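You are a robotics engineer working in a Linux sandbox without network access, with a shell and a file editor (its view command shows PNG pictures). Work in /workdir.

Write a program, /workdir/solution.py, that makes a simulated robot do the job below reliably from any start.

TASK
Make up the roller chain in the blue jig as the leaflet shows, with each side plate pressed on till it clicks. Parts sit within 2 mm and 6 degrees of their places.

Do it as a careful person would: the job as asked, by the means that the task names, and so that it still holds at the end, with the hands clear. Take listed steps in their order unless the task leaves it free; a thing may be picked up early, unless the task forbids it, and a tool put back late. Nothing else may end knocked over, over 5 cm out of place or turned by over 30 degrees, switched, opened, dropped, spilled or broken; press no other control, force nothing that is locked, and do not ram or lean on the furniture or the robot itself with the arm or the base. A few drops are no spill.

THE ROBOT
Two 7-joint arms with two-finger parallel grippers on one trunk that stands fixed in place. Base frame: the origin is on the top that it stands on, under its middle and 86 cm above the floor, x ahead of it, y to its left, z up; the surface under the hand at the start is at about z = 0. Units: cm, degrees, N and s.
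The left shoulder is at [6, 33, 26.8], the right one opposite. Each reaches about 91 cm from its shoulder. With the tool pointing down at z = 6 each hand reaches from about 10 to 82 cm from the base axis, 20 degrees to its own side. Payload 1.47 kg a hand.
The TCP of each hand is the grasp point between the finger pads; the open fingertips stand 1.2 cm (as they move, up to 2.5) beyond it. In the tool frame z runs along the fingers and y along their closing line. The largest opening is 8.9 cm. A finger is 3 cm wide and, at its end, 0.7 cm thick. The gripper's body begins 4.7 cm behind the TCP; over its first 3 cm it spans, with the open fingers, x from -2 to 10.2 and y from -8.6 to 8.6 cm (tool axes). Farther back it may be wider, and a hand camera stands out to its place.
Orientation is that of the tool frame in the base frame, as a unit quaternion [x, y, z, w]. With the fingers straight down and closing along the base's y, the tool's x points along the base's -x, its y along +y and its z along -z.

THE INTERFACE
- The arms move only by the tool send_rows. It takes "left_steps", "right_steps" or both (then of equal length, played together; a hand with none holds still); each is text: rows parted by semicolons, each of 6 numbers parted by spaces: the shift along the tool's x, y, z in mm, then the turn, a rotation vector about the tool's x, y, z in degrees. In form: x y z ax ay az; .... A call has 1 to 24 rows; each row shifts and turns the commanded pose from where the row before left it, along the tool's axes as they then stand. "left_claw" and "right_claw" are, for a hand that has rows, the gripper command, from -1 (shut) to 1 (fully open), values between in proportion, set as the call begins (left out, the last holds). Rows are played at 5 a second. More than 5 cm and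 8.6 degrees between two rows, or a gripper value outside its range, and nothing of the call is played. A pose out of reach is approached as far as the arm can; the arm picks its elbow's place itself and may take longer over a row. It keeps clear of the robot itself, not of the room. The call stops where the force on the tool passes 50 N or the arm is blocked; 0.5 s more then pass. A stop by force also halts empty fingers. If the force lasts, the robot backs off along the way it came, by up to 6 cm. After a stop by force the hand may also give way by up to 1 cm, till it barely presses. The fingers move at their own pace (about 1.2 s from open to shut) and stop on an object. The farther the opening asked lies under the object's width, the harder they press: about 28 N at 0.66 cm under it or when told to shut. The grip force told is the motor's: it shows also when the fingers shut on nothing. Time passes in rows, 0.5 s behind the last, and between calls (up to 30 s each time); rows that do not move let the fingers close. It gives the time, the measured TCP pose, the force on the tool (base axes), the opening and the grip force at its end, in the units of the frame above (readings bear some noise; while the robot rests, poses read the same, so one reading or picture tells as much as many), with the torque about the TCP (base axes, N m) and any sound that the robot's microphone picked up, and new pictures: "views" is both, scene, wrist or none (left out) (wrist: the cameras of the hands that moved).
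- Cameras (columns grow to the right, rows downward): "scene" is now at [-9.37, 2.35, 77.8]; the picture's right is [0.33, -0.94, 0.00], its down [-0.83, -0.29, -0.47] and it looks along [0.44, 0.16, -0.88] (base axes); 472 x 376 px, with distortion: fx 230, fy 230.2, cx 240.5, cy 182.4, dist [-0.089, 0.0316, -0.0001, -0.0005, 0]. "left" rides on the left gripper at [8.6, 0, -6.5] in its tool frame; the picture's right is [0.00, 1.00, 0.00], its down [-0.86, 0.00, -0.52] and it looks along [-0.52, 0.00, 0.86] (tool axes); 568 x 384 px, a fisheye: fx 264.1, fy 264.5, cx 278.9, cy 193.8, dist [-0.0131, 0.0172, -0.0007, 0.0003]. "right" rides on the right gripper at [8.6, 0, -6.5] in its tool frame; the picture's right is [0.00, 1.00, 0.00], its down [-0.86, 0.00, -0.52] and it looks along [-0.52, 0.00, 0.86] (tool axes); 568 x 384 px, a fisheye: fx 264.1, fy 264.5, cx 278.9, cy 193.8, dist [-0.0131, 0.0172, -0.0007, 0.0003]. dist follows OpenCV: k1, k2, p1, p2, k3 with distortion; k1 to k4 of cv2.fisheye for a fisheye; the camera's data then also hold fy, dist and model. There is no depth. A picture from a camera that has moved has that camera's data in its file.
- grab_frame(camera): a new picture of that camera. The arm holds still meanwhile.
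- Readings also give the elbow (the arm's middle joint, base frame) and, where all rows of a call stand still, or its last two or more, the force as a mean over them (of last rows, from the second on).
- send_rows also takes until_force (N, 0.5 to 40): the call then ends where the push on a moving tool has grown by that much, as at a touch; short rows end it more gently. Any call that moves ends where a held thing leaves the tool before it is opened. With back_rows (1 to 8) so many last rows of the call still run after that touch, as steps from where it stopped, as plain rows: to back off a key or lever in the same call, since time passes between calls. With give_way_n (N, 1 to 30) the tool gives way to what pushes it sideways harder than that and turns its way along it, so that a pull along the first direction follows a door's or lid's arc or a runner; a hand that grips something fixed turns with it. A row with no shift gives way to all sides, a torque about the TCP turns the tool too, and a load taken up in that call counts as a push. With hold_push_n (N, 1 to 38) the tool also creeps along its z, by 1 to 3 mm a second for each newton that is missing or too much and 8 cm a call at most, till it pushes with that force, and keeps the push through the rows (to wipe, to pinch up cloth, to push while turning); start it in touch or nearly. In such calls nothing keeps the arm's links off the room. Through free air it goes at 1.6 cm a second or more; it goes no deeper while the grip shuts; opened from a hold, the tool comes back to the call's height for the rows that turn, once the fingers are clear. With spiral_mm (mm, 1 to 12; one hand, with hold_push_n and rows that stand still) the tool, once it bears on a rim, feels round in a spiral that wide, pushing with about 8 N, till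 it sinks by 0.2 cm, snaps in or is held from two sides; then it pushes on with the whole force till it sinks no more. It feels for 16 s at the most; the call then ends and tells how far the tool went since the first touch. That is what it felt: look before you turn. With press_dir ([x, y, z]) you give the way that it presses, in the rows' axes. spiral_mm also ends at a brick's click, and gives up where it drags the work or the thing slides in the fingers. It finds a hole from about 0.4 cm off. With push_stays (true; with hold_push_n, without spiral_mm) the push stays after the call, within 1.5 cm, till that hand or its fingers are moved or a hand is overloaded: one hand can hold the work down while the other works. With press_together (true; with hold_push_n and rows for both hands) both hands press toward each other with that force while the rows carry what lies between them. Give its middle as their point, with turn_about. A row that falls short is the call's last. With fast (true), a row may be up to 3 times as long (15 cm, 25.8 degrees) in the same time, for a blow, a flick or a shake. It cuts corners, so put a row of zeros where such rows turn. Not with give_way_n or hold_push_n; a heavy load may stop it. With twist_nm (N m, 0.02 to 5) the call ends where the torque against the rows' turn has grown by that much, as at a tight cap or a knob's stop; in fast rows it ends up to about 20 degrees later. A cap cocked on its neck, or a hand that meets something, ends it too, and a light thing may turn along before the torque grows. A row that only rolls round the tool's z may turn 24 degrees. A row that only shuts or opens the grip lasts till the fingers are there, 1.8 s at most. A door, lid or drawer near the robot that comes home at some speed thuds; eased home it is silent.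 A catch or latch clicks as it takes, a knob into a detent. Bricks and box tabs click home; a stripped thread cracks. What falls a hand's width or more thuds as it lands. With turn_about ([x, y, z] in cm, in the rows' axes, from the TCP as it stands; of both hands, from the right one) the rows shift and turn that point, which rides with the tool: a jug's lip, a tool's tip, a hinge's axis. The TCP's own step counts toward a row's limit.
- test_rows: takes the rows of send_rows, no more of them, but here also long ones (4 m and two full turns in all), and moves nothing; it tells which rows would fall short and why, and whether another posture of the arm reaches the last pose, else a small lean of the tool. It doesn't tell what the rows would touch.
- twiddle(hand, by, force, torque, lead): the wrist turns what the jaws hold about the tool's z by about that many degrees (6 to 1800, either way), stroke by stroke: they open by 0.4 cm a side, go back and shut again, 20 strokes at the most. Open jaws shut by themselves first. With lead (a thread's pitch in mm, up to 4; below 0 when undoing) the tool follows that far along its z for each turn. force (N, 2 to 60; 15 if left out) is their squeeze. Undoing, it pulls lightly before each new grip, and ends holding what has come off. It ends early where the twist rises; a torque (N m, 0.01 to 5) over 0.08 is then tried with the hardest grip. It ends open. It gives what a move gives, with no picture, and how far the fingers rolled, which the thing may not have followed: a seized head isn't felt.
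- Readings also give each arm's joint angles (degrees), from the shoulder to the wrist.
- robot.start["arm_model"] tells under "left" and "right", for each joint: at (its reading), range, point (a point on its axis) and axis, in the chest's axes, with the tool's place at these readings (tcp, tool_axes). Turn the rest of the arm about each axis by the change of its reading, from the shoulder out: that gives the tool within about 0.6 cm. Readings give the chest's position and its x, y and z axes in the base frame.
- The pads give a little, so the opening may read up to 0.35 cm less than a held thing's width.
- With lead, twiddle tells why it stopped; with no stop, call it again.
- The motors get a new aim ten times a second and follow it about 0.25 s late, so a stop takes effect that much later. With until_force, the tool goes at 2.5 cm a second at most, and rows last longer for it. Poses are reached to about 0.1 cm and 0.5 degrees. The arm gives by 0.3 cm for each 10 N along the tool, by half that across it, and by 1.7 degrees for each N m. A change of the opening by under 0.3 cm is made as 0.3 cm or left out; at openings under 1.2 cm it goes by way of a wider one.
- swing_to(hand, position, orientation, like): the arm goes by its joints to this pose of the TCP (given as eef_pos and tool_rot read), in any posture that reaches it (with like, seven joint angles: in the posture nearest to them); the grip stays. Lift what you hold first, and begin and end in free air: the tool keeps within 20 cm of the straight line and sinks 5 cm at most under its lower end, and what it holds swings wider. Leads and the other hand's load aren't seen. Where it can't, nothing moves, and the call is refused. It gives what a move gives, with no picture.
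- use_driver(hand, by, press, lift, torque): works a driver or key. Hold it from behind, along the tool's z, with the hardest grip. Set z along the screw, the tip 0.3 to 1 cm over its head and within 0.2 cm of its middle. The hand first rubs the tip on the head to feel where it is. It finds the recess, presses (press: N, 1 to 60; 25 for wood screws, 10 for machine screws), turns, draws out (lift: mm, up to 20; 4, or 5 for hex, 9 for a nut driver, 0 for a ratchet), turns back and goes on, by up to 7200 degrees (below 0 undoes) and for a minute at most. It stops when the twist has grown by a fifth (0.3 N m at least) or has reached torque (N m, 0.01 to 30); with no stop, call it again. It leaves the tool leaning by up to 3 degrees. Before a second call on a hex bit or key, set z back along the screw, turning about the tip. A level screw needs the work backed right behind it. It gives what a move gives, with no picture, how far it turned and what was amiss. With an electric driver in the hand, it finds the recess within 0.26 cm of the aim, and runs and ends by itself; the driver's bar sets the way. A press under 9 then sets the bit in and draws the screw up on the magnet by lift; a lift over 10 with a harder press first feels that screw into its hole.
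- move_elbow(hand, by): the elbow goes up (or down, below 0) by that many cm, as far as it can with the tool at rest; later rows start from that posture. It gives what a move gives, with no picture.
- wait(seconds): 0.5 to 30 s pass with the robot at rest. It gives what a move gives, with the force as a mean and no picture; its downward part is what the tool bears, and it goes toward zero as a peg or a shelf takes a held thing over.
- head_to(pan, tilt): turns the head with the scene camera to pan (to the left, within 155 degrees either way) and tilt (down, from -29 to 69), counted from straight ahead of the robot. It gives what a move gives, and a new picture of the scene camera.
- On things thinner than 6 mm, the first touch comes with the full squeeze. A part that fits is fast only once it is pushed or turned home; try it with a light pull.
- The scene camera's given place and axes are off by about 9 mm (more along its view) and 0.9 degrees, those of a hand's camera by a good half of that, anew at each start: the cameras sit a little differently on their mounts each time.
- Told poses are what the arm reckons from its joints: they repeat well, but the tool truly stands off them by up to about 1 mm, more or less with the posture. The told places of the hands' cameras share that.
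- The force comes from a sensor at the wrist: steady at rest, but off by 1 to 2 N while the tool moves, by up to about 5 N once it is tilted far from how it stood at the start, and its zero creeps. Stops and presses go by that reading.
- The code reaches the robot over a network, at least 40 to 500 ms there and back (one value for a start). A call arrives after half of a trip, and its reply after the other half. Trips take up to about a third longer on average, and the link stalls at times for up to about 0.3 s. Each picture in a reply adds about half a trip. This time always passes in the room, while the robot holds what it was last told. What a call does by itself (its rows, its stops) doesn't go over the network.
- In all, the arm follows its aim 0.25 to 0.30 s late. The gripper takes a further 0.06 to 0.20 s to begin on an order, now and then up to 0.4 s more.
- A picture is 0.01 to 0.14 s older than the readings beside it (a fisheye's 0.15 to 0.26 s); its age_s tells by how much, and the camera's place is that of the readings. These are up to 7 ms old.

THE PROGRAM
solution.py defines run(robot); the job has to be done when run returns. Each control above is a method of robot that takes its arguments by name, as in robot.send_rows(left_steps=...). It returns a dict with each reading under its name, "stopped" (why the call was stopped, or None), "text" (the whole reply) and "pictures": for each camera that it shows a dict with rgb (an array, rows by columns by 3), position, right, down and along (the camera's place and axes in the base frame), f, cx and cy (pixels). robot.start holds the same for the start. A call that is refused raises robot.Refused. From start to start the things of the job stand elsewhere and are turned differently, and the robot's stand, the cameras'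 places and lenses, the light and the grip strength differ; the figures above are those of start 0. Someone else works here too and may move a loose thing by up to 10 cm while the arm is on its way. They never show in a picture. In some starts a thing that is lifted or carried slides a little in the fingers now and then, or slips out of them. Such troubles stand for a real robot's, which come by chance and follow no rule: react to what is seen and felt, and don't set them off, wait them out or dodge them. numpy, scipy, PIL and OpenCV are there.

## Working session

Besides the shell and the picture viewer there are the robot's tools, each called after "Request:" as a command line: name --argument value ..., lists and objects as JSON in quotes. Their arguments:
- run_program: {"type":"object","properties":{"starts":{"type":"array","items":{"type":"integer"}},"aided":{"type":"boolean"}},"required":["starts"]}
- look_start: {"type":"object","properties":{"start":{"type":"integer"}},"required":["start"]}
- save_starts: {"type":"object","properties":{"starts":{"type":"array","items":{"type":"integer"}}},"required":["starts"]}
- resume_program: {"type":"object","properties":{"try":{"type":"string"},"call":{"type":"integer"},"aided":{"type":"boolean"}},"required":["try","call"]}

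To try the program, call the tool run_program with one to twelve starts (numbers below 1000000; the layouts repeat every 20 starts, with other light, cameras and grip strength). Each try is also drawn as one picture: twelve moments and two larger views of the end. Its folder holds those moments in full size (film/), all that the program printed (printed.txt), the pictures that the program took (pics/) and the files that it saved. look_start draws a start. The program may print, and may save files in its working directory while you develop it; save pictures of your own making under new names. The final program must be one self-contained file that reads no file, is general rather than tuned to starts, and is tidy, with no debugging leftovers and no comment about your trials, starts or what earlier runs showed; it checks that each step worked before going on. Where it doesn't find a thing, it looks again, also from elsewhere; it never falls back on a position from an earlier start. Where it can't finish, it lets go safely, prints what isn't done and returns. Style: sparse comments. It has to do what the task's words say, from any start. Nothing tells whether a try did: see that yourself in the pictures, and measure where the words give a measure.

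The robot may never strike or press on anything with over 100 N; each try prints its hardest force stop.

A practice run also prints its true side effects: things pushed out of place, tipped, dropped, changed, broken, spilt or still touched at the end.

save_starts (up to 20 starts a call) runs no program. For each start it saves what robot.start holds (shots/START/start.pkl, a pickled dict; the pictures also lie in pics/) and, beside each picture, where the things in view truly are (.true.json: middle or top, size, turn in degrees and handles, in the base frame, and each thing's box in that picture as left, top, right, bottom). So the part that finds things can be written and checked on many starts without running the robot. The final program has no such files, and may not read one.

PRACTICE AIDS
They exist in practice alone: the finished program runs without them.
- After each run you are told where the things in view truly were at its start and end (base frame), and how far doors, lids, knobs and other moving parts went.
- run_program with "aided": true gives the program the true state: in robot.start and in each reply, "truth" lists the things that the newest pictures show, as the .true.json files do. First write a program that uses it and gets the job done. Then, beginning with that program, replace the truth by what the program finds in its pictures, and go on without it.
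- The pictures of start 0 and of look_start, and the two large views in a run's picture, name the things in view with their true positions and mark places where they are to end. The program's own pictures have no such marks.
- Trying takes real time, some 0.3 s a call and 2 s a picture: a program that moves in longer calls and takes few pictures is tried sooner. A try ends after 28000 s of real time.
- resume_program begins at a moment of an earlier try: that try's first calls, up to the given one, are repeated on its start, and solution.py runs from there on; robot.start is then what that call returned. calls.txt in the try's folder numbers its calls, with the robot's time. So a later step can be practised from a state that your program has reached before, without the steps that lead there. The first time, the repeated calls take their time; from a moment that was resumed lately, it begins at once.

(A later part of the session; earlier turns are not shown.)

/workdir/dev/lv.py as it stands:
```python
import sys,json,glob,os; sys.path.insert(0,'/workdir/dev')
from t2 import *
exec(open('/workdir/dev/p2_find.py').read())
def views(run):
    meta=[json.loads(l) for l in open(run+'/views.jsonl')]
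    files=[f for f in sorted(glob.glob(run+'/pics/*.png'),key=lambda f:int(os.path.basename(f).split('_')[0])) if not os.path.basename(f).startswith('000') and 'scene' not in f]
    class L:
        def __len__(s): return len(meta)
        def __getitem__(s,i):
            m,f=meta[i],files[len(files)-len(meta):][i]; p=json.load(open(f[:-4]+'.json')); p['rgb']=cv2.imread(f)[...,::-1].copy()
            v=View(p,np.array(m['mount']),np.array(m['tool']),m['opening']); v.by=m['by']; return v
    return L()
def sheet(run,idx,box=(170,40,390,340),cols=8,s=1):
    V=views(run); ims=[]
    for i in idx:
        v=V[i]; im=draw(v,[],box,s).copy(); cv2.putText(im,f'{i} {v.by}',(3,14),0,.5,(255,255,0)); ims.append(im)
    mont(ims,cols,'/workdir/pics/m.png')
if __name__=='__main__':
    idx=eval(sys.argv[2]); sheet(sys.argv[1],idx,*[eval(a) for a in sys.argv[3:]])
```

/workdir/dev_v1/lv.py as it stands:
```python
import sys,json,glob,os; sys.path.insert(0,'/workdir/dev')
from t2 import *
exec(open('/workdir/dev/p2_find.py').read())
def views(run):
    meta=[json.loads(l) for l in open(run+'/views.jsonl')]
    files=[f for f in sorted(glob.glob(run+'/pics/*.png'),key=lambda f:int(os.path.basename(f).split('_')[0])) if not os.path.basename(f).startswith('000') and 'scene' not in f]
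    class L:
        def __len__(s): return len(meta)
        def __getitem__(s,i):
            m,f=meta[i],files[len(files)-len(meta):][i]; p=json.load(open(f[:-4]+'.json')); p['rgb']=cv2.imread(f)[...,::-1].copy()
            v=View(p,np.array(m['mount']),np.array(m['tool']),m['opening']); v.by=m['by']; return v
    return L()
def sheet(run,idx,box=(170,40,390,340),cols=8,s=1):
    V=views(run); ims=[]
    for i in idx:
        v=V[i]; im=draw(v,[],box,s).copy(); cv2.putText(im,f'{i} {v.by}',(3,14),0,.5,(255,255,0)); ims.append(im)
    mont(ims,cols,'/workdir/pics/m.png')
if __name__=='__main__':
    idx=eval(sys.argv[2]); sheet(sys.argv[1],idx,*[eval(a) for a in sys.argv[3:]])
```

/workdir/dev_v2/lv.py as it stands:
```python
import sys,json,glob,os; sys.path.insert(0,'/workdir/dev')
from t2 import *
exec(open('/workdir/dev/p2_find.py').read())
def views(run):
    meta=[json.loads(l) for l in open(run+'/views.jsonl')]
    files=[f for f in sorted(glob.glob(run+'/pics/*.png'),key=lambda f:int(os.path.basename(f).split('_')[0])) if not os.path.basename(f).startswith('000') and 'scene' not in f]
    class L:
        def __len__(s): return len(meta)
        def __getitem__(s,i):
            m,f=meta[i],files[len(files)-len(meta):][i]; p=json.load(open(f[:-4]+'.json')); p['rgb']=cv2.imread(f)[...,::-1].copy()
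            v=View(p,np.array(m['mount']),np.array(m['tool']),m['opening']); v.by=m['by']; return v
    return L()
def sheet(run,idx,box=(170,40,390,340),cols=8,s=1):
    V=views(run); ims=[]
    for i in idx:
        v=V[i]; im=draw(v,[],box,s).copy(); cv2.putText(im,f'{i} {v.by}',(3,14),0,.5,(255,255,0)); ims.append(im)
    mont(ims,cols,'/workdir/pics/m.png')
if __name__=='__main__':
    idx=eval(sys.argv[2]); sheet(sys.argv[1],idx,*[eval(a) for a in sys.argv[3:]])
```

Request:
run_program --starts '[112,113,114,115,116,117,118,119,120,121,122,123]'

```text
start 112: the program ran to its end; ended at 542 s after 405 calls; force stops 0; side effects: none; picture: runs/031_start112/film.png
truly, at the start (base frame, cm): pin link middle [40.8, 41.0, 4.9], turned -86.0 degrees; pin link middle [33.8, 42.2, 4.9], turned -96.0 degrees; pin link middle [26.8, 41.0, 4.9], turned -87.0 degrees; roller link middle [43.3, 1.0, 4.4], turned -93.0 degrees; roller link middle [37.3, -1.0, 4.4], turned -85.0 degrees; roller link middle [31.3, 1.0, 4.4], turned -88.0 degrees; roller link middle [25.3, -1.0, 4.4], turned -95.0 degrees; side plate middle [25.8, 29.5, 4.2], turned -90.0 degrees; side plate middle [25.8, 21.0, 4.2], turned -90.0 degrees; side plate middle [25.8, 12.5, 4.2], turned -90.0 degrees; nut middle [58.4, 41.8, 37.6], turned 102.0 degrees; bottom second sixteen-drawer parts cabinet drawer middle [61.3, 49.9, 38.9], slid to 0.0 (shut 0.0, open 12.5); nut middle [58.4, 61.2, 37.6], turned 102.0 degrees; bottom third sixteen-drawer parts cabinet drawer middle [61.3, 40.2, 38.9], slid to 0.0 (shut 0.0, open 12.5); bottom left sixteen-drawer parts cabinet drawer middle [61.3, 59.6, 38.9], slid to 0.0 (shut 0.0, open 12.5); wing nut middle [58.4, 32.1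, 38.1], turned 102.0 degrees
truly, at the end (base frame, cm): pin link middle [36.4, 15.8, 6.1], turned -91.0 degrees; pin link middle [36.3, 26.0, 6.1], turned -91.0 degrees; pin link middle [36.4, 20.9, 6.1], turned -91.0 degrees; roller link middle [36.4, 18.4, 5.9], turned -89.0 degrees; roller link middle [36.4, 23.5, 5.9], turned -88.0 degrees; roller link middle [36.4, 13.4, 5.9], turned -90.0 degrees; roller link middle [36.3, 28.6, 5.9], turned -89.0 degrees; side plate middle [36.3, 26.0, 7.2], turned -91.0 degrees; side plate middle [36.4, 20.9, 7.2], turned -91.0 degrees; side plate middle [36.4, 15.8, 7.2], turned -91.0 degrees; chain jig middle [36.3, 21.0, 4.8], turned -90.0 degrees; chain parts board middle [34.3, 21.0, 2.0], turned -90.0 degrees; chain leaflet middle [58.0, 18.0, 13.0], turned -90.0 degrees; corded drill middle [39.1, -50.1, 3.1], turned -180.0 degrees; drill trigger middle [37.1, -48.4, 2.3], slid to -0.0 (shut 0.0, open 0.8); burred steel strip middle [41.0, -25.0, 0.3], turned 86.0 degrees
truly, parts that move: bottom second sixteen-drawer parts cabinet drawer slides from 0 (shut) to 125 (open) mm: 0 at the start, 0 to 0 on the way, 0 at the end; bottom third sixteen-drawer parts cabinet drawer slides from 0 (shut) to 125 (open) mm: 0 at the start, 0 to 0 on the way, 0 at the end; bottom left sixteen-drawer parts cabinet drawer slides from 0 (shut) to 125 (open) mm: 0 at the start, 0 to 0 on the way, 0 at the end; bottom right sixteen-drawer parts cabinet drawer slides from 0 (shut) to 125 (open) mm: 0 at the start, 0 to 0 on the way, 0 at the end; drill trigger slides from 0 (shut) to 8 (open) mm: -0 at the start, -0 to -0 on the way, -0 at the end; nail slides from 0 (shut) to 36 (open) mm: 0 at the start, 0 to 0 on the way, 0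 at the end; drill chuck turns from 0 (shut) to 360 (open) degrees: 0 at the start, 0 to 0 on the way, 0 at the end

start 113: the program ran to its end; ended at 715 s after 463 calls; force stops 0; side effects: none; picture: runs/031_start113/film.png
truly, at the start (base frame, cm): pin link middle [35.8, 41.0, 4.9], turned -86.0 degrees; pin link middle [28.8, 42.2, 4.9], turned -96.0 degrees; pin link middle [21.8, 41.0, 4.9], turned -87.0 degrees; roller link middle [38.3, 1.0, 4.4], turned -93.0 degrees; roller link middle [32.3, -1.0, 4.4], turned -85.0 degrees; roller link middle [26.3, 1.0, 4.4], turned -88.0 degrees; roller link middle [20.3, -1.0, 4.4], turned -95.0 degrees; side plate middle [20.8, 29.5, 4.2], turned -90.0 degrees; side plate middle [20.8, 21.0, 4.2], turned -90.0 degrees; side plate middle [20.8, 12.5, 4.2], turned -90.0 degrees; nut middle [53.4, 41.8, 37.6], turned 102.0 degrees; bottom second sixteen-drawer parts cabinet drawer middle [56.3, 49.9, 38.9], slid to 0.0 (shut 0.0, open 12.5); bottom third sixteen-drawer parts cabinet drawer middle [56.3, 40.2, 38.9], slid to 0.0 (shut 0.0, open 12.5); wing nut middle [53.4, 32.1, 38.1], turned 102.0 degrees; bottom right sixteen-drawer parts cabinet drawer middle [56.3, 30.5, 38.9], slid to 0.0 (shut 0.0, open 12.5); paint can lid middle [53.0, 60.0, 9.8], turned -90.0 degrees
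truly, at the end (base frame, cm): pin link middle [31.4, 15.9, 6.1], turned -91.0 degrees; pin link middle [31.3, 21.0, 6.1], turned -91.0 degrees; pin link middle [31.4, 26.0, 6.1], turned -91.0 degrees; roller link middle [31.3, 18.5, 5.9], turned -89.0 degrees; roller link middle [31.3, 23.5, 5.9], turned -89.0 degrees; roller link middle [31.4, 13.4, 5.9], turned -91.0 degrees; roller link middle [31.3, 28.6, 5.9], turned -88.0 degrees; side plate middle [31.4, 26.0, 7.2], turned -91.0 degrees; side plate middle [31.3, 21.0, 7.2], turned -91.0 degrees; side plate middle [31.4, 15.9, 7.2], turned -91.0 degrees; chain jig middle [31.3, 21.0, 4.8], turned -90.0 degrees; chain parts board middle [29.3, 21.0, 2.0], turned -90.0 degrees; chain leaflet middle [53.0, 18.0, 13.0], turned -90.0 degrees; plywood sample middle [25.0, 61.0, 0.6], turned 90.0 degrees; paint can lid middle [53.0, 60.0, 9.8], turned -90.0 degrees; bottom left sixteen-drawer parts cabinet drawer middle [56.3, 59.6, 38.9], slid to 0.0 (shut 0.0, open 12.5)
truly, parts that move: bottom second sixteen-drawer parts cabinet drawer slides from 0 (shut) to 125 (open) mm: 0 at the start, 0 to 0 on the way, 0 at the end; bottom third sixteen-drawer parts cabinet drawer slides from 0 (shut) to 125 (open) mm: 0 at the start, 0 to 0 on the way, 0 at the end; bottom right sixteen-drawer parts cabinet drawer slides from 0 (shut) to 125 (open) mm: 0 at the start, 0 to 0 on the way, 0 at the end; nail slides from 0 (shut) to 36 (open) mm: 0 at the start, 0 to 0 on the way, 0 at the end; drill chuck turns from 0 (shut) to 360 (open) degrees: 0 at the start, 0 to 0 on the way, 0 at the end; bottom left sixteen-drawer parts cabinet drawer slides from 0 (shut) to 125 (open) mm: 0 at the start, 0 to 0 on the way, 0 at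 the end

start 114: the program ran to its end; ended at 651 s after 486 calls; force stops 0; side effects: none; picture: runs/031_start114/film.png
truly, at the start (base frame, cm): pin link middle [40.8, 41.0, 4.9], turned -86.0 degrees; pin link middle [33.8, 42.2, 4.9], turned -96.0 degrees; pin link middle [26.8, 41.0, 4.9], turned -87.0 degrees; roller link middle [43.3, 1.0, 4.4], turned -93.0 degrees; roller link middle [37.3, -1.0, 4.4], turned -85.0 degrees; roller link middle [31.3, 1.0, 4.4], turned -88.0 degrees; roller link middle [25.3, -1.0, 4.4], turned -95.0 degrees; side plate middle [25.8, 29.5, 4.2], turned -90.0 degrees; side plate middle [25.8, 21.0, 4.2], turned -90.0 degrees; side plate middle [25.8, 12.5, 4.2], turned -90.0 degrees; wing nut middle [58.4, 32.1, 38.1], turned 102.0 degrees; bottom third sixteen-drawer parts cabinet drawer middle [61.3, 40.2, 38.9], slid to 0.0 (shut 0.0, open 12.5); bottom second sixteen-drawer parts cabinet drawer middle [61.3, 49.9, 38.9], slid to 0.0 (shut 0.0, open 12.5); bottom right sixteen-drawer parts cabinet drawer middle [61.3, 30.5, 38.9], slid to 0.0 (shut 0.0, open 12.5); bottom left sixteen-drawer parts cabinet drawer middle [61.3, 59.6, 38.9], slid to 0.0 (shut 0.0, open 12.5); chain jig middle [36.3, 21.0, 4.8], turned -90.0 degrees
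truly, at the end (base frame, cm): pin link middle [36.3, 15.9, 6.1], turned -91.0 degrees; pin link middle [36.3, 20.9, 6.1], turned -91.0 degrees; pin link middle [36.3, 26.0, 6.1], turned -90.0 degrees; roller link middle [36.3, 18.4, 5.9], turned -90.0 degrees; roller link middle [36.3, 23.5, 5.9], turned -89.0 degrees; roller link middle [36.3, 13.4, 5.9], turned -90.0 degrees; roller link middle [36.3, 28.6, 5.9], turned -90.0 degrees; side plate middle [36.3, 26.0, 7.2], turned -90.0 degrees; side plate middle [36.3, 20.9, 7.2], turned -91.0 degrees; side plate middle [36.3, 15.9, 7.2], turned -91.0 degrees; chain jig middle [36.3, 21.0, 4.8], turned -90.0 degrees; chain parts board middle [34.3, 21.0, 2.0], turned -90.0 degrees; chain leaflet middle [58.0, 18.0, 13.0], turned -90.0 degrees; corded drill middle [39.1, -50.1, 3.1], turned -180.0 degrees; burred steel strip middle [41.0, -25.0, 0.3], turned 86.0 degrees; drill trigger middle [37.1, -48.4, 2.3], slid to -0.0 (shut 0.0, open 0.8)
truly, parts that move: bottom third sixteen-drawer parts cabinet drawer slides from 0 (shut) to 125 (open) mm: 0 at the start, 0 to 0 on the way, 0 at the end; bottom second sixteen-drawer parts cabinet drawer slides from 0 (shut) to 125 (open) mm: 0 at the start, 0 to 0 on the way, 0 at the end; bottom right sixteen-drawer parts cabinet drawer slides from 0 (shut) to 125 (open) mm: 0 at the start, 0 to 0 on the way, 0 at the end; bottom left sixteen-drawer parts cabinet drawer slides from 0 (shut) to 125 (open) mm: 0 at the start, 0 to 0 on the way, 0 at the end; drill trigger slides from 0 (shut) to 8 (open) mm: -0 at the start, -0 to -0 on the way, -0 at the end; nail slides from 0 (shut) to 36 (open) mm: 0 at the start, 0 to 0 on the way, 0 at the end; drill chuck turns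 from 0 (shut) to 360 (open) degrees: 0 at the start, 0 to 0 on the way, 0 at the end

start 115: the program ran to its end; ended at 710 s after 459 calls; force stops 0; side effects: none; picture: runs/031_start115/film.png
truly, at the start (base frame, cm): pin link middle [35.8, 46.0, 4.9], turned -86.0 degrees; pin link middle [28.8, 47.2, 4.9], turned -96.0 degrees; pin link middle [21.8, 46.0, 4.9], turned -87.0 degrees; roller link middle [38.3, 6.0, 4.4], turned -93.0 degrees; roller link middle [32.3, 4.0, 4.4], turned -85.0 degrees; roller link middle [26.3, 6.0, 4.4], turned -88.0 degrees; roller link middle [20.3, 4.0, 4.4], turned -95.0 degrees; side plate middle [20.8, 34.5, 4.2], turned -90.0 degrees; side plate middle [20.8, 26.0, 4.2], turned -90.0 degrees; side plate middle [20.8, 17.5, 4.2], turned -90.0 degrees; bottom right sixteen-drawer parts cabinet drawer middle [56.3, 35.5, 38.9], slid to 0.0 (shut 0.0, open 12.5); wing nut middle [53.4, 37.1, 38.1], turned 102.0 degrees; chain leaflet middle [53.0, 23.0, 13.0], turned -90.0 degrees; plywood sample middle [25.0, 66.0, 0.6], turned 90.0 degrees; nail middle [51.0, -20.0, 8.1], slid to 0.0 (shut 0.0, open 3.6); bright steel slide plate middle [24.0, 86.0, 0.4], turned 90.0 degrees
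truly, at the end (base frame, cm): pin link middle [31.3, 20.9, 6.1], turned -91.0 degrees; pin link middle [31.3, 26.0, 6.1], turned -91.0 degrees; pin link middle [31.4, 31.0, 6.1], turned -90.0 degrees; roller link middle [31.3, 23.5, 5.9], turned -90.0 degrees; roller link middle [31.4, 28.5, 5.9], turned -91.0 degrees; roller link middle [31.3, 18.4, 5.9], turned -90.0 degrees; roller link middle [31.3, 33.6, 5.9], turned -90.0 degrees; side plate middle [31.4, 31.0, 7.2], turned -90.0 degrees; side plate middle [31.3, 26.0, 7.2], turned -91.0 degrees; side plate middle [31.3, 20.9, 7.2], turned -91.0 degrees; chain jig middle [31.3, 26.0, 4.8], turned -90.0 degrees; chain parts board middle [29.3, 26.0, 2.0], turned -90.0 degrees; chain leaflet middle [53.0, 23.0, 13.0], turned -90.0 degrees; plywood sample middle [25.0, 66.0, 0.6], turned 90.0 degrees; bottom second sixteen-drawer parts cabinet drawer middle [56.3, 54.9, 38.9], slid to 0.0 (shut 0.0, open 12.5); wing nut middle [53.4, 37.1, 38.1], turned 102.0 degrees
truly, parts that move: bottom right sixteen-drawer parts cabinet drawer slides from 0 (shut) to 125 (open) mm: 0 at the start, 0 to 0 on the way, 0 at the end; nail slides from 0 (shut) to 36 (open) mm: 0 at the start, 0 to 0 on the way, 0 at the end; drill trigger slides from 0 (shut) to 8 (open) mm: -0 at the start, -0 to -0 on the way, -0 at the end; drill chuck turns from 0 (shut) to 360 (open) degrees: 0 at the start, 0 to 0 on the way, 0 at the end; bottom second sixteen-drawer parts cabinet drawer slides from 0 (shut) to 125 (open) mm: 0 at the start, 0 to 0 on the way, 0 at the end; bottom left sixteen-drawer parts cabinet drawer slides from 0 (shut) to 125 (open) mm: 0 at the start, 0 to 0 on the way, 0 at the end

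start 116: the program ran to its end; ended at 607 s after 399 calls; force stops 0; side effects: none; picture: runs/031_start116/film.png
truly, at the start (base frame, cm): pin link middle [40.8, 41.0, 4.9], turned -86.0 degrees; pin link middle [33.8, 42.2, 4.9], turned -96.0 degrees; pin link middle [26.8, 41.0, 4.9], turned -87.0 degrees; roller link middle [43.3, 1.0, 4.4], turned -93.0 degrees; roller link middle [37.3, -1.0, 4.4], turned -85.0 degrees; roller link middle [31.3, 1.0, 4.4], turned -88.0 degrees; roller link middle [25.3, -1.0, 4.4], turned -95.0 degrees; side plate middle [25.8, 29.5, 4.2], turned -90.0 degrees; side plate middle [25.8, 21.0, 4.2], turned -90.0 degrees; side plate middle [25.8, 12.5, 4.2], turned -90.0 degrees; nut middle [58.4, 61.2, 37.6], turned 102.0 degrees; nut middle [58.4, 41.8, 37.6], turned 102.0 degrees; bottom second sixteen-drawer parts cabinet drawer middle [61.3, 49.9, 38.9], slid to 0.0 (shut 0.0, open 12.5); bottom left sixteen-drawer parts cabinet drawer middle [61.3, 59.6, 38.9], slid to 0.0 (shut 0.0, open 12.5); bottom third sixteen-drawer parts cabinet drawer middle [61.3, 40.2, 38.9], slid to 0.0 (shut 0.0, open 12.5); wing nut middle [58.4, 32.1, 38.1], turned 102.0 degrees
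truly, at the end (base frame, cm): pin link middle [36.4, 16.0, 6.1], turned -90.0 degrees; pin link middle [36.3, 21.0, 6.1], turned -90.0 degrees; pin link middle [36.2, 26.1, 6.1], turned -90.0 degrees; roller link middle [36.4, 18.6, 5.9], turned -89.0 degrees; roller link middle [36.3, 23.6, 5.9], turned -89.0 degrees; roller link middle [36.4, 13.5, 5.9], turned -91.0 degrees; roller link middle [36.3, 28.7, 5.9], turned -90.0 degrees; side plate middle [36.2, 26.1, 7.2], turned -90.0 degrees; side plate middle [36.3, 21.0, 7.2], turned -90.0 degrees; side plate middle [36.4, 16.0, 7.2], turned -90.0 degrees; chain jig middle [36.3, 21.1, 4.8], turned -90.0 degrees; chain parts board middle [34.3, 21.0, 2.0], turned -90.0 degrees; chain leaflet middle [58.0, 18.0, 13.0], turned -90.0 degrees; corded drill middle [39.1, -50.1, 3.1], turned -180.0 degrees; burred steel strip middle [41.0, -25.0, 0.3], turned 86.0 degrees; drill trigger middle [37.1, -48.4, 2.3], slid to -0.0 (shut 0.0, open 0.8)
truly, parts that move: bottom second sixteen-drawer parts cabinet drawer slides from 0 (shut) to 125 (open) mm: 0 at the start, 0 to 0 on the way, 0 at the end; bottom left sixteen-drawer parts cabinet drawer slides from 0 (shut) to 125 (open) mm: 0 at the start, 0 to 0 on the way, 0 at the end; bottom third sixteen-drawer parts cabinet drawer slides from 0 (shut) to 125 (open) mm: 0 at the start, 0 to 0 on the way, 0 at the end; bottom right sixteen-drawer parts cabinet drawer slides from 0 (shut) to 125 (open) mm: 0 at the start, 0 to 0 on the way, 0 at the end; drill chuck turns from 0 (shut) to 360 (open) degrees: 0 at the start, 0 to 0 on the way, 0 at the end; nail slides from 0 (shut) to 36 (open) mm: 0 at the start, 0 to 0 on the way, 0 at the end; drill trigger slides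 from 0 (shut) to 8 (open) mm: -0 at the start, -0 to -0 on the way, -0 at the end

start 117: the program ran to its end; ended at 558 s after 397 calls; force stops 0; side effects: none; picture: runs/031_start117/film.png
truly, at the start (base frame, cm): pin link middle [40.8, 41.0, 4.9], turned -86.0 degrees; pin link middle [33.8, 42.2, 4.9], turned -96.0 degrees; pin link middle [26.8, 41.0, 4.9], turned -87.0 degrees; roller link middle [43.3, 1.0, 4.4], turned -93.0 degrees; roller link middle [37.3, -1.0, 4.4], turned -85.0 degrees; roller link middle [31.3, 1.0, 4.4], turned -88.0 degrees; roller link middle [25.3, -1.0, 4.4], turned -95.0 degrees; side plate middle [25.8, 29.5, 4.2], turned -90.0 degrees; side plate middle [25.8, 21.0, 4.2], turned -90.0 degrees; side plate middle [25.8, 12.5, 4.2], turned -90.0 degrees; nut middle [58.4, 41.8, 37.6], turned 102.0 degrees; wing nut middle [58.4, 32.0, 38.1], turned 102.0 degrees; bottom third sixteen-drawer parts cabinet drawer middle [61.3, 40.2, 38.9], slid to 0.0 (shut 0.0, open 12.5); bottom second sixteen-drawer parts cabinet drawer middle [61.3, 49.9, 38.9], slid to 0.0 (shut 0.0, open 12.5); bottom right sixteen-drawer parts cabinet drawer middle [61.3, 30.5, 38.9], slid to 0.0 (shut 0.0, open 12.5); bottom left sixteen-drawer parts cabinet drawer middle [61.3, 59.6, 38.9], slid to 0.0 (shut 0.0, open 12.5)
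truly, at the end (base frame, cm): pin link middle [36.2, 26.0, 6.1], turned -91.0 degrees; pin link middle [36.3, 15.9, 6.1], turned -91.0 degrees; pin link middle [36.3, 21.0, 6.1], turned -91.0 degrees; roller link middle [36.3, 18.5, 5.9], turned -88.0 degrees; roller link middle [36.2, 23.5, 5.9], turned -89.0 degrees; roller link middle [36.3, 13.4, 5.9], turned -90.0 degrees; roller link middle [36.2, 28.6, 5.9], turned -89.0 degrees; side plate middle [36.2, 26.0, 7.2], turned -91.0 degrees; side plate middle [36.3, 21.0, 7.2], turned -91.0 degrees; side plate middle [36.3, 15.9, 7.2], turned -91.0 degrees; chain jig middle [36.3, 21.0, 4.8], turned -90.0 degrees; chain parts board middle [34.3, 21.0, 2.0], turned -90.0 degrees; chain leaflet middle [58.0, 18.0, 13.0], turned -90.0 degrees; corded drill middle [39.1, -50.1, 3.1], turned 180.0 degrees; burred steel strip middle [41.0, -25.0, 0.3], turned 86.0 degrees; drill trigger middle [37.1, -48.4, 2.3], slid to -0.0 (shut 0.0, open 0.8)
truly, parts that move: bottom third sixteen-drawer parts cabinet drawer slides from 0 (shut) to 125 (open) mm: 0 at the start, 0 to 0 on the way, 0 at the end; bottom second sixteen-drawer parts cabinet drawer slides from 0 (shut) to 125 (open) mm: 0 at the start, 0 to 0 on the way, 0 at the end; bottom right sixteen-drawer parts cabinet drawer slides from 0 (shut) to 125 (open) mm: 0 at the start, 0 to 0 on the way, 0 at the end; bottom left sixteen-drawer parts cabinet drawer slides from 0 (shut) to 125 (open) mm: 0 at the start, 0 to 0 on the way, 0 at the end; drill trigger slides from 0 (shut) to 8 (open) mm: -0 at the start, -0 to -0 on the way, -0 at the end; nail slides from 0 (shut) to 36 (open) mm: 0 at the start, 0 to 0 on the way, 0 at the end; drill chuck turns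 from 0 (shut) to 360 (open) degrees: 0 at the start, 0 to 0 on the way, 0 at the end

start 118: the program ran to its end; ended at 512 s after 385 calls; force stops 0; side effects: none; picture: runs/031_start118/film.png
truly, at the start (base frame, cm): pin link middle [40.8, 41.0, 4.9], turned -86.0 degrees; pin link middle [33.8, 42.2, 4.9], turned -96.0 degrees; pin link middle [26.8, 41.0, 4.9], turned -87.0 degrees; roller link middle [43.3, 1.0, 4.4], turned -93.0 degrees; roller link middle [37.3, -1.0, 4.4], turned -85.0 degrees; roller link middle [31.3, 1.0, 4.4], turned -88.0 degrees; roller link middle [25.3, -1.0, 4.4], turned -95.0 degrees; side plate middle [25.8, 29.5, 4.2], turned -90.0 degrees; side plate middle [25.8, 21.0, 4.2], turned -90.0 degrees; side plate middle [25.8, 12.5, 4.2], turned -90.0 degrees; nut middle [58.4, 41.8, 37.6], turned 102.0 degrees; bottom second sixteen-drawer parts cabinet drawer middle [61.3, 49.9, 38.9], slid to 0.0 (shut 0.0, open 12.5); bottom third sixteen-drawer parts cabinet drawer middle [61.3, 40.2, 38.9], slid to 0.0 (shut 0.0, open 12.5); wing nut middle [58.4, 32.0, 38.1], turned 102.0 degrees; paint can lid middle [58.0, 60.0, 9.8], turned -90.0 degrees; bottom right sixteen-drawer parts cabinet drawer middle [61.3, 30.5, 38.9], slid to 0.0 (shut 0.0, open 12.5)
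truly, at the end (base frame, cm): pin link middle [36.3, 15.9, 6.1], turned -91.0 degrees; pin link middle [36.3, 20.9, 6.1], turned -92.0 degrees; pin link middle [36.3, 26.0, 6.1], turned -91.0 degrees; roller link middle [36.3, 18.4, 5.9], turned -89.0 degrees; roller link middle [36.3, 23.5, 5.9], turned -89.0 degrees; roller link middle [36.3, 13.4, 5.9], turned -89.0 degrees; roller link middle [36.3, 28.6, 5.9], turned -89.0 degrees; side plate middle [36.3, 26.0, 7.2], turned -91.0 degrees; side plate middle [36.3, 20.9, 7.2], turned -91.0 degrees; side plate middle [36.3, 15.9, 7.2], turned -91.0 degrees; chain jig middle [36.3, 21.0, 4.8], turned -90.0 degrees; chain parts board middle [34.3, 21.0, 2.0], turned -90.0 degrees; chain leaflet middle [58.0, 18.0, 13.0], turned -90.0 degrees; corded drill middle [39.1, -50.1, 3.1], turned 180.0 degrees; burred steel strip middle [41.0, -25.0, 0.3], turned 86.0 degrees; drill trigger middle [37.0, -48.4, 2.3], slid to -0.0 (shut 0.0, open 0.8)
truly, parts that move: bottom second sixteen-drawer parts cabinet drawer slides from 0 (shut) to 125 (open) mm: 0 at the start, 0 to 0 on the way, 0 at the end; bottom third sixteen-drawer parts cabinet drawer slides from 0 (shut) to 125 (open) mm: 0 at the start, 0 to 0 on the way, 0 at the end; bottom right sixteen-drawer parts cabinet drawer slides from 0 (shut) to 125 (open) mm: 0 at the start, 0 to 0 on the way, 0 at the end; drill trigger slides from 0 (shut) to 8 (open) mm: -0 at the start, -0 to -0 on the way, -0 at the end; nail slides from 0 (shut) to 36 (open) mm: 0 at the start, 0 to 0 on the way, 0 at the end; drill chuck turns from 0 (shut) to 360 (open) degrees: 0 at the start, 0 to 0 on the way, 0 at the end

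start 119: the program ran to its end; ended at 782 s after 482 calls; force stops 0; side effects: none; picture: runs/031_start119/film.png
truly, at the start (base frame, cm): pin link middle [40.8, 41.0, 4.9], turned -86.0 degrees; pin link middle [33.8, 42.2, 4.9], turned -96.0 degrees; pin link middle [26.8, 41.0, 4.9], turned -87.0 degrees; roller link middle [43.3, 1.0, 4.4], turned -93.0 degrees; roller link middle [37.3, -1.0, 4.4], turned -85.0 degrees; roller link middle [31.3, 1.0, 4.4], turned -88.0 degrees; roller link middle [25.3, -1.0, 4.4], turned -95.0 degrees; side plate middle [25.8, 29.5, 4.2], turned -90.0 degrees; side plate middle [25.8, 21.0, 4.2], turned -90.0 degrees; side plate middle [25.8, 12.5, 4.2], turned -90.0 degrees; nut middle [58.4, 41.8, 37.6], turned 102.0 degrees; bottom second sixteen-drawer parts cabinet drawer middle [61.3, 49.9, 38.9], slid to 0.0 (shut 0.0, open 12.5); bottom third sixteen-drawer parts cabinet drawer middle [61.3, 40.2, 38.9], slid to 0.0 (shut 0.0, open 12.5); wing nut middle [58.4, 32.1, 38.1], turned 102.0 degrees; bottom left sixteen-drawer parts cabinet drawer middle [61.3, 59.6, 38.9], slid to 0.0 (shut 0.0, open 12.5); paint can lid middle [58.0, 60.0, 9.8], turned -90.0 degrees
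truly, at the end (base frame, cm): pin link middle [36.3, 15.9, 6.1], turned -91.0 degrees; pin link middle [36.3, 20.9, 6.1], turned -91.0 degrees; pin link middle [36.3, 26.0, 6.1], turned -92.0 degrees; roller link middle [36.3, 18.5, 5.9], turned -90.0 degrees; roller link middle [36.3, 23.5, 5.9], turned -90.0 degrees; roller link middle [36.3, 13.4, 5.9], turned -91.0 degrees; roller link middle [36.4, 28.6, 5.9], turned -89.0 degrees; side plate middle [36.3, 26.0, 7.2], turned -92.0 degrees; side plate middle [36.3, 20.9, 7.2], turned -91.0 degrees; side plate middle [36.3, 15.9, 7.2], turned -91.0 degrees; chain jig middle [36.3, 21.0, 4.8], turned -90.0 degrees; chain parts board middle [34.3, 21.0, 2.0], turned -90.0 degrees; chain leaflet middle [58.0, 18.0, 13.0], turned -90.0 degrees; corded drill middle [39.1, -50.1, 3.1], turned -180.0 degrees; burred steel strip middle [41.0, -25.0, 0.3], turned 86.0 degrees; drill trigger middle [37.1, -48.4, 2.3], slid to -0.0 (shut 0.0, open 0.8)
truly, parts that move: bottom second sixteen-drawer parts cabinet drawer slides from 0 (shut) to 125 (open) mm: 0 at the start, 0 to 0 on the way, 0 at the end; bottom third sixteen-drawer parts cabinet drawer slides from 0 (shut) to 125 (open) mm: 0 at the start, 0 to 0 on the way, 0 at the end; bottom left sixteen-drawer parts cabinet drawer slides from 0 (shut) to 125 (open) mm: 0 at the start, 0 to 0 on the way, 0 at the end; drill trigger slides from 0 (shut) to 8 (open) mm: -0 at the start, -0 to -0 on the way, -0 at the end; nail slides from 0 (shut) to 36 (open) mm: 0 at the start, 0 to 0 on the way, 0 at the end; drill chuck turns from 0 (shut) to 360 (open) degrees: 0 at the start, 0 to 0 on the way, 0 at the end

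start 120: the program ran to its end; ended at 551 s after 436 calls; force stops 0; side effects: none; picture: runs/031_start120/film.png
truly, at the start (base frame, cm): pin link middle [35.8, 41.0, 4.9], turned -86.0 degrees; pin link middle [28.8, 42.2, 4.9], turned -96.0 degrees; pin link middle [21.8, 41.0, 4.9], turned -87.0 degrees; roller link middle [38.3, 1.0, 4.4], turned -93.0 degrees; roller link middle [32.3, -1.0, 4.4], turned -85.0 degrees; roller link middle [26.3, 1.0, 4.4], turned -88.0 degrees; roller link middle [20.3, -1.0, 4.4], turned -95.0 degrees; side plate middle [20.8, 29.5, 4.2], turned -90.0 degrees; side plate middle [20.8, 21.0, 4.2], turned -90.0 degrees; side plate middle [20.8, 12.5, 4.2], turned -90.0 degrees; nut middle [53.4, 41.8, 37.6], turned 102.0 degrees; wing nut middle [53.4, 32.1, 38.1], turned 102.0 degrees; bottom third sixteen-drawer parts cabinet drawer middle [56.3, 40.2, 38.9], slid to 0.0 (shut 0.0, open 12.5); bottom second sixteen-drawer parts cabinet drawer middle [56.3, 49.9, 38.9], slid to 0.0 (shut 0.0, open 12.5); bottom right sixteen-drawer parts cabinet drawer middle [56.3, 30.5, 38.9], slid to 0.0 (shut 0.0, open 12.5); paint can lid middle [53.0, 60.0, 9.8], turned -90.0 degrees
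truly, at the end (base frame, cm): pin link middle [31.3, 15.9, 6.1], turned -90.0 degrees; pin link middle [31.3, 21.0, 6.1], turned -92.0 degrees; pin link middle [31.3, 26.0, 6.1], turned -91.0 degrees; roller link middle [31.3, 18.5, 5.9], turned -91.0 degrees; roller link middle [31.3, 23.5, 5.9], turned -89.0 degrees; roller link middle [31.3, 13.4, 5.9], turned -89.0 degrees; roller link middle [31.3, 28.6, 5.9], turned -88.0 degrees; side plate middle [31.3, 26.0, 7.2], turned -91.0 degrees; side plate middle [31.3, 21.0, 7.2], turned -92.0 degrees; side plate middle [31.3, 15.9, 7.2], turned -90.0 degrees; chain jig middle [31.3, 21.0, 4.8], turned -90.0 degrees; chain parts board middle [29.3, 21.0, 2.0], turned -90.0 degrees; chain leaflet middle [53.0, 18.0, 13.0], turned -90.0 degrees; plywood sample middle [25.0, 61.0, 0.6], turned 90.0 degrees; paint can lid middle [53.0, 60.0, 9.8], turned -90.0 degrees; bottom left sixteen-drawer parts cabinet drawer middle [56.3, 59.6, 38.9], slid to 0.0 (shut 0.0, open 12.5)
truly, parts that move: bottom third sixteen-drawer parts cabinet drawer slides from 0 (shut) to 125 (open) mm: 0 at the start, 0 to 0 on the way, 0 at the end; bottom second sixteen-drawer parts cabinet drawer slides from 0 (shut) to 125 (open) mm: 0 at the start, 0 to 0 on the way, 0 at the end; bottom right sixteen-drawer parts cabinet drawer slides from 0 (shut) to 125 (open) mm: 0 at the start, 0 to 0 on the way, 0 at the end; drill trigger slides from 0 (shut) to 8 (open) mm: -0 at the start, -0 to -0 on the way, -0 at the end; drill chuck turns from 0 (shut) to 360 (open) degrees: 0 at the start, 0 to 0 on the way, 0 at the end; bottom left sixteen-drawer parts cabinet drawer slides from 0 (shut) to 125 (open) mm: 0 at the start, 0 to 0 on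 the way, 0 at the end

start 121: the program ran to its end; ended at 595 s after 396 calls; force stops 0; side effects: none; picture: runs/031_start121/film.png
truly, at the start (base frame, cm): pin link middle [40.8, 41.0, 4.9], turned -86.0 degrees; pin link middle [33.8, 42.2, 4.9], turned -96.0 degrees; pin link middle [26.8, 41.0, 4.9], turned -87.0 degrees; roller link middle [43.3, 1.0, 4.4], turned -93.0 degrees; roller link middle [37.3, -1.0, 4.4], turned -85.0 degrees; roller link middle [31.3, 1.0, 4.4], turned -88.0 degrees; roller link middle [25.3, -1.0, 4.4], turned -95.0 degrees; side plate middle [25.8, 29.5, 4.2], turned -90.0 degrees; side plate middle [25.8, 21.0, 4.2], turned -90.0 degrees; side plate middle [25.8, 12.5, 4.2], turned -90.0 degrees; bottom second sixteen-drawer parts cabinet drawer middle [61.3, 49.9, 38.9], slid to 0.0 (shut 0.0, open 12.5); bottom left sixteen-drawer parts cabinet drawer middle [61.3, 59.6, 38.9], slid to 0.0 (shut 0.0, open 12.5); bottom third sixteen-drawer parts cabinet drawer middle [61.3, 40.2, 38.9], slid to 0.0 (shut 0.0, open 12.5); wing nut middle [58.4, 32.0, 38.1], turned 102.0 degrees; paint can lid middle [58.0, 60.0, 9.8], turned -90.0 degrees; chain leaflet middle [58.0, 18.0, 13.0], turned -90.0 degrees
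truly, at the end (base frame, cm): pin link middle [36.3, 15.9, 6.1], turned -92.0 degrees; pin link middle [36.3, 21.0, 6.1], turned -91.0 degrees; pin link middle [36.2, 26.0, 6.1], turned -91.0 degrees; roller link middle [36.3, 18.5, 5.9], turned -89.0 degrees; roller link middle [36.3, 23.6, 5.9], turned -88.0 degrees; roller link middle [36.3, 13.3, 5.9], turned -90.0 degrees; roller link middle [36.3, 28.6, 5.9], turned -90.0 degrees; side plate middle [36.2, 26.0, 7.2], turned -91.0 degrees; side plate middle [36.3, 21.0, 7.2], turned -91.0 degrees; side plate middle [36.3, 15.9, 7.2], turned -92.0 degrees; chain jig middle [36.3, 20.9, 4.8], turned -90.0 degrees; chain parts board middle [34.3, 21.0, 2.0], turned -90.0 degrees; chain leaflet middle [58.0, 18.0, 13.0], turned -90.0 degrees; corded drill middle [39.1, -50.1, 3.1], turned 180.0 degrees; burred steel strip middle [41.0, -25.0, 0.3], turned 86.0 degrees; drill trigger middle [37.0, -48.4, 2.3], slid to -0.0 (shut 0.0, open 0.8)
truly, parts that move: bottom second sixteen-drawer parts cabinet drawer slides from 0 (shut) to 125 (open) mm: 0 at the start, 0 to 0 on the way, 0 at the end; bottom left sixteen-drawer parts cabinet drawer slides from 0 (shut) to 125 (open) mm: 0 at the start, 0 to 0 on the way, 0 at the end; bottom third sixteen-drawer parts cabinet drawer slides from 0 (shut) to 125 (open) mm: 0 at the start, 0 to 0 on the way, 0 at the end; drill trigger slides from 0 (shut) to 8 (open) mm: -0 at the start, -0 to -0 on the way, -0 at the end; bottom right sixteen-drawer parts cabinet drawer slides from 0 (shut) to 125 (open) mm: 0 at the start, 0 to 0 on the way, 0 at the end; nail slides from 0 (shut) to 36 (open) mm: 0 at the start, 0 to 0 on the way, 0 at the end; drill chuck turns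 from 0 (shut) to 360 (open) degrees: 0 at the start, 0 to 0 on the way, 0 at the end

start 122: the program ran to its end; ended at 632 s after 397 calls; force stops 0; side effects: none; picture: runs/031_start122/film.png
truly, at the start (base frame, cm): pin link middle [40.8, 41.0, 4.9], turned -86.0 degrees; pin link middle [33.8, 42.2, 4.9], turned -96.0 degrees; pin link middle [26.8, 41.0, 4.9], turned -87.0 degrees; roller link middle [43.3, 1.0, 4.4], turned -93.0 degrees; roller link middle [37.3, -1.0, 4.4], turned -85.0 degrees; roller link middle [31.3, 1.0, 4.4], turned -88.0 degrees; roller link middle [25.3, -1.0, 4.4], turned -95.0 degrees; side plate middle [25.8, 29.5, 4.2], turned -90.0 degrees; side plate middle [25.8, 21.0, 4.2], turned -90.0 degrees; side plate middle [25.8, 12.5, 4.2], turned -90.0 degrees; wing nut middle [58.4, 32.0, 38.1], turned 102.0 degrees; chain leaflet middle [58.0, 18.0, 13.0], turned -90.0 degrees; bottom third sixteen-drawer parts cabinet drawer middle [61.3, 40.2, 38.9], slid to 0.0 (shut 0.0, open 12.5); bottom right sixteen-drawer parts cabinet drawer middle [61.3, 30.5, 38.9], slid to 0.0 (shut 0.0, open 12.5); bottom second sixteen-drawer parts cabinet drawer middle [61.3, 49.9, 38.9], slid to 0.0 (shut 0.0, open 12.5); chain jig middle [36.3, 21.0, 4.8], turned -90.0 degrees
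truly, at the end (base frame, cm): pin link middle [36.2, 15.8, 6.1], turned -91.0 degrees; pin link middle [36.3, 20.9, 6.1], turned -92.0 degrees; pin link middle [36.2, 25.9, 6.1], turned -91.0 degrees; roller link middle [36.2, 18.4, 5.9], turned -90.0 degrees; roller link middle [36.3, 23.5, 5.9], turned -88.0 degrees; roller link middle [36.3, 13.3, 5.9], turned -89.0 degrees; roller link middle [36.3, 28.6, 5.9], turned -89.0 degrees; side plate middle [36.2, 25.9, 7.2], turned -91.0 degrees; side plate middle [36.3, 20.9, 7.2], turned -92.0 degrees; side plate middle [36.2, 15.8, 7.2], turned -91.0 degrees; chain jig middle [36.3, 20.9, 4.8], turned -90.0 degrees; chain parts board middle [34.3, 21.0, 2.0], turned -90.0 degrees; chain leaflet middle [58.0, 18.0, 13.0], turned -90.0 degrees; corded drill middle [39.1, -50.1, 3.1], turned 180.0 degrees; burred steel strip middle [41.0, -25.0, 0.3], turned 86.0 degrees; drill trigger middle [37.1, -48.4, 2.3], slid to -0.0 (shut 0.0, open 0.8)
truly, parts that move: bottom third sixteen-drawer parts cabinet drawer slides from 0 (shut) to 125 (open) mm: 0 at the start, 0 to 0 on the way, 0 at the end; bottom right sixteen-drawer parts cabinet drawer slides from 0 (shut) to 125 (open) mm: 0 at the start, 0 to 0 on the way, 0 at the end; bottom second sixteen-drawer parts cabinet drawer slides from 0 (shut) to 125 (open) mm: 0 at the start, 0 to 0 on the way, 0 at the end; drill trigger slides from 0 (shut) to 8 (open) mm: -0 at the start, -0 to -0 on the way, -0 at the end; nail slides from 0 (shut) to 36 (open) mm: 0 at the start, 0 to 0 on the way, 0 at the end; drill chuck turns from 0 (shut) to 360 (open) degrees: 0 at the start, 0 to 0 on the way, 0 at the end

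start 123: the program ran to its end; ended at 593 s after 391 calls; force stops 0; side effects: none; picture: runs/031_start123/film.png
truly, at the start (base frame, cm): pin link middle [40.8, 51.0, 4.9], turned -86.0 degrees; pin link middle [33.8, 52.2, 4.9], turned -96.0 degrees; pin link middle [26.8, 51.0, 4.9], turned -87.0 degrees; roller link middle [43.3, 11.0, 4.4], turned -93.0 degrees; roller link middle [37.3, 9.0, 4.4], turned -85.0 degrees; roller link middle [31.3, 11.0, 4.4], turned -88.0 degrees; roller link middle [25.3, 9.0, 4.4], turned -95.0 degrees; side plate middle [25.8, 39.5, 4.2], turned -90.0 degrees; side plate middle [25.8, 31.0, 4.2], turned -90.0 degrees; side plate middle [25.8, 22.5, 4.2], turned -90.0 degrees; nail middle [56.0, -15.0, 8.1], slid to 0.0 (shut 0.0, open 3.6); burred steel strip middle [41.0, -15.0, 0.3], turned 86.0 degrees; block with a started nail middle [56.0, -15.0, 3.2], turned 83.0 degrees; plywood sample middle [30.0, 71.0, 0.6], turned 90.0 degrees; chain leaflet middle [58.0, 28.0, 13.0], turned -90.0 degrees; chain jig middle [36.3, 31.0, 4.8], turned -90.0 degrees
truly, at the end (base frame, cm): pin link middle [36.4, 25.9, 6.1], turned -91.0 degrees; pin link middle [36.3, 30.9, 6.1], turned -91.0 degrees; pin link middle [36.4, 36.1, 6.1], turned -91.0 degrees; roller link middle [36.4, 28.4, 5.9], turned -89.0 degrees; roller link middle [36.4, 33.5, 5.9], turned -90.0 degrees; roller link middle [36.3, 23.4, 5.9], turned -90.0 degrees; roller link middle [36.4, 38.6, 5.9], turned -89.0 degrees; side plate middle [36.3, 30.9, 7.2], turned -91.0 degrees; side plate middle [36.4, 36.1, 7.2], turned -91.0 degrees; side plate middle [36.4, 25.9, 7.2], turned -91.0 degrees; chain jig middle [36.4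, 31.0, 4.8], turned -90.0 degrees; chain parts board middle [34.3, 31.0, 2.0], turned -90.0 degrees; corded drill middle [39.1, -40.1, 3.1], turned -180.0 degrees; drill trigger middle [37.1, -38.4, 2.3], slid to -0.0 (shut 0.0, open 0.8); chain leaflet middle [58.0, 28.0, 13.0], turned -90.0 degrees; wing nut middle [58.4, 42.1, 38.1], turned 102.0 degrees
truly, parts that move: nail slides from 0 (shut) to 36 (open) mm: 0 at the start, 0 to 0 on the way, 0 at the end; drill trigger slides from 0 (shut) to 8 (open) mm: -0 at the start, -0 to -0 on the way, -0 at the end; drill chuck turns from 0 (shut) to 360 (open) degrees: 0 at the start, 0 to 0 on the way, 0 at the end
```

```bash
cd /workdir && for d in runs/031_*; do echo "$d printed=$(wc -c < $d/printed.txt) pics=$(ls $d/pics/*.png | wc -l) frames=$(grep -c grab_frame $d/calls.txt) tests=$(grep -c test_rows $d/calls.txt) swings=$(grep -c swing_to $d/calls.txt)"; done; ls runs/031_start113 runs/031_start113/film; ls runs/031_start113/pics | head; head -5 runs/031_start113/calls.txt; cat dev/ms.py
```

```text
runs/031_start112 printed=0 pics=85 frames=82 tests=0 swings=0
runs/031_start113 printed=0 pics=96 frames=93 tests=0 swings=1
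runs/031_start114 printed=0 pics=100 frames=97 tests=3 swings=0
runs/031_start115 printed=0 pics=91 frames=88 tests=1 swings=1
runs/031_start116 printed=0 pics=78 frames=75 tests=0 swings=0
runs/031_start117 printed=0 pics=82 frames=79 tests=0 swings=0
runs/031_start118 printed=0 pics=78 frames=75 tests=0 swings=0
runs/031_start119 printed=0 pics=101 frames=98 tests=1 swings=0
runs/031_start120 printed=0 pics=87 frames=84 tests=0 swings=1
runs/031_start121 printed=0 pics=82 frames=79 tests=0 swings=0
runs/031_start122 printed=0 pics=78 frames=75 tests=0 swings=0
runs/031_start123 printed=0 pics=78 frames=75 tests=0 swings=0
runs/031_start113:
calls.txt
film
film.png
pics
printed.txt
solution.py

runs/031_start113/film:
00_0s.png
01_23s.png
02_60s.png
03_89s.png
04_129s.png
05_162s.png
06_237s.png
07_293s.png
08_401s.png
09_497s.png
10_647s.png
11_715s.png
000_left.json
000_left.png
000_right.json
000_right.png
000_scene.json
000_scene.png
007_left.json
007_left.png
011_left.json
011_left.png
1 5.6 s send_rows
2 11.3 s send_rows
3 14.4 s send_rows
4 15.7 s wait
5 16.0 s grab_frame
import sys; sys.path.insert(0,'/workdir/dev')
from lv import *
box=eval(sys.argv[1]); s=int(sys.argv[2]); cols=int(sys.argv[3]); ims=[]
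for a in sys.argv[4:]:
    r,idx=a.split(':'); V=views(glob.glob('/workdir/runs/'+r)[0])
    for i in eval(idx+','):
        v=V[i]; im=draw(v,[],box,s).copy(); cv2.putText(im,f'{r[-7:]} {i} {v.by}',(3,14),0,.5,(255,255,0)); ims.append(im)
mont(ims,cols,'/workdir/pics/m.png')
```

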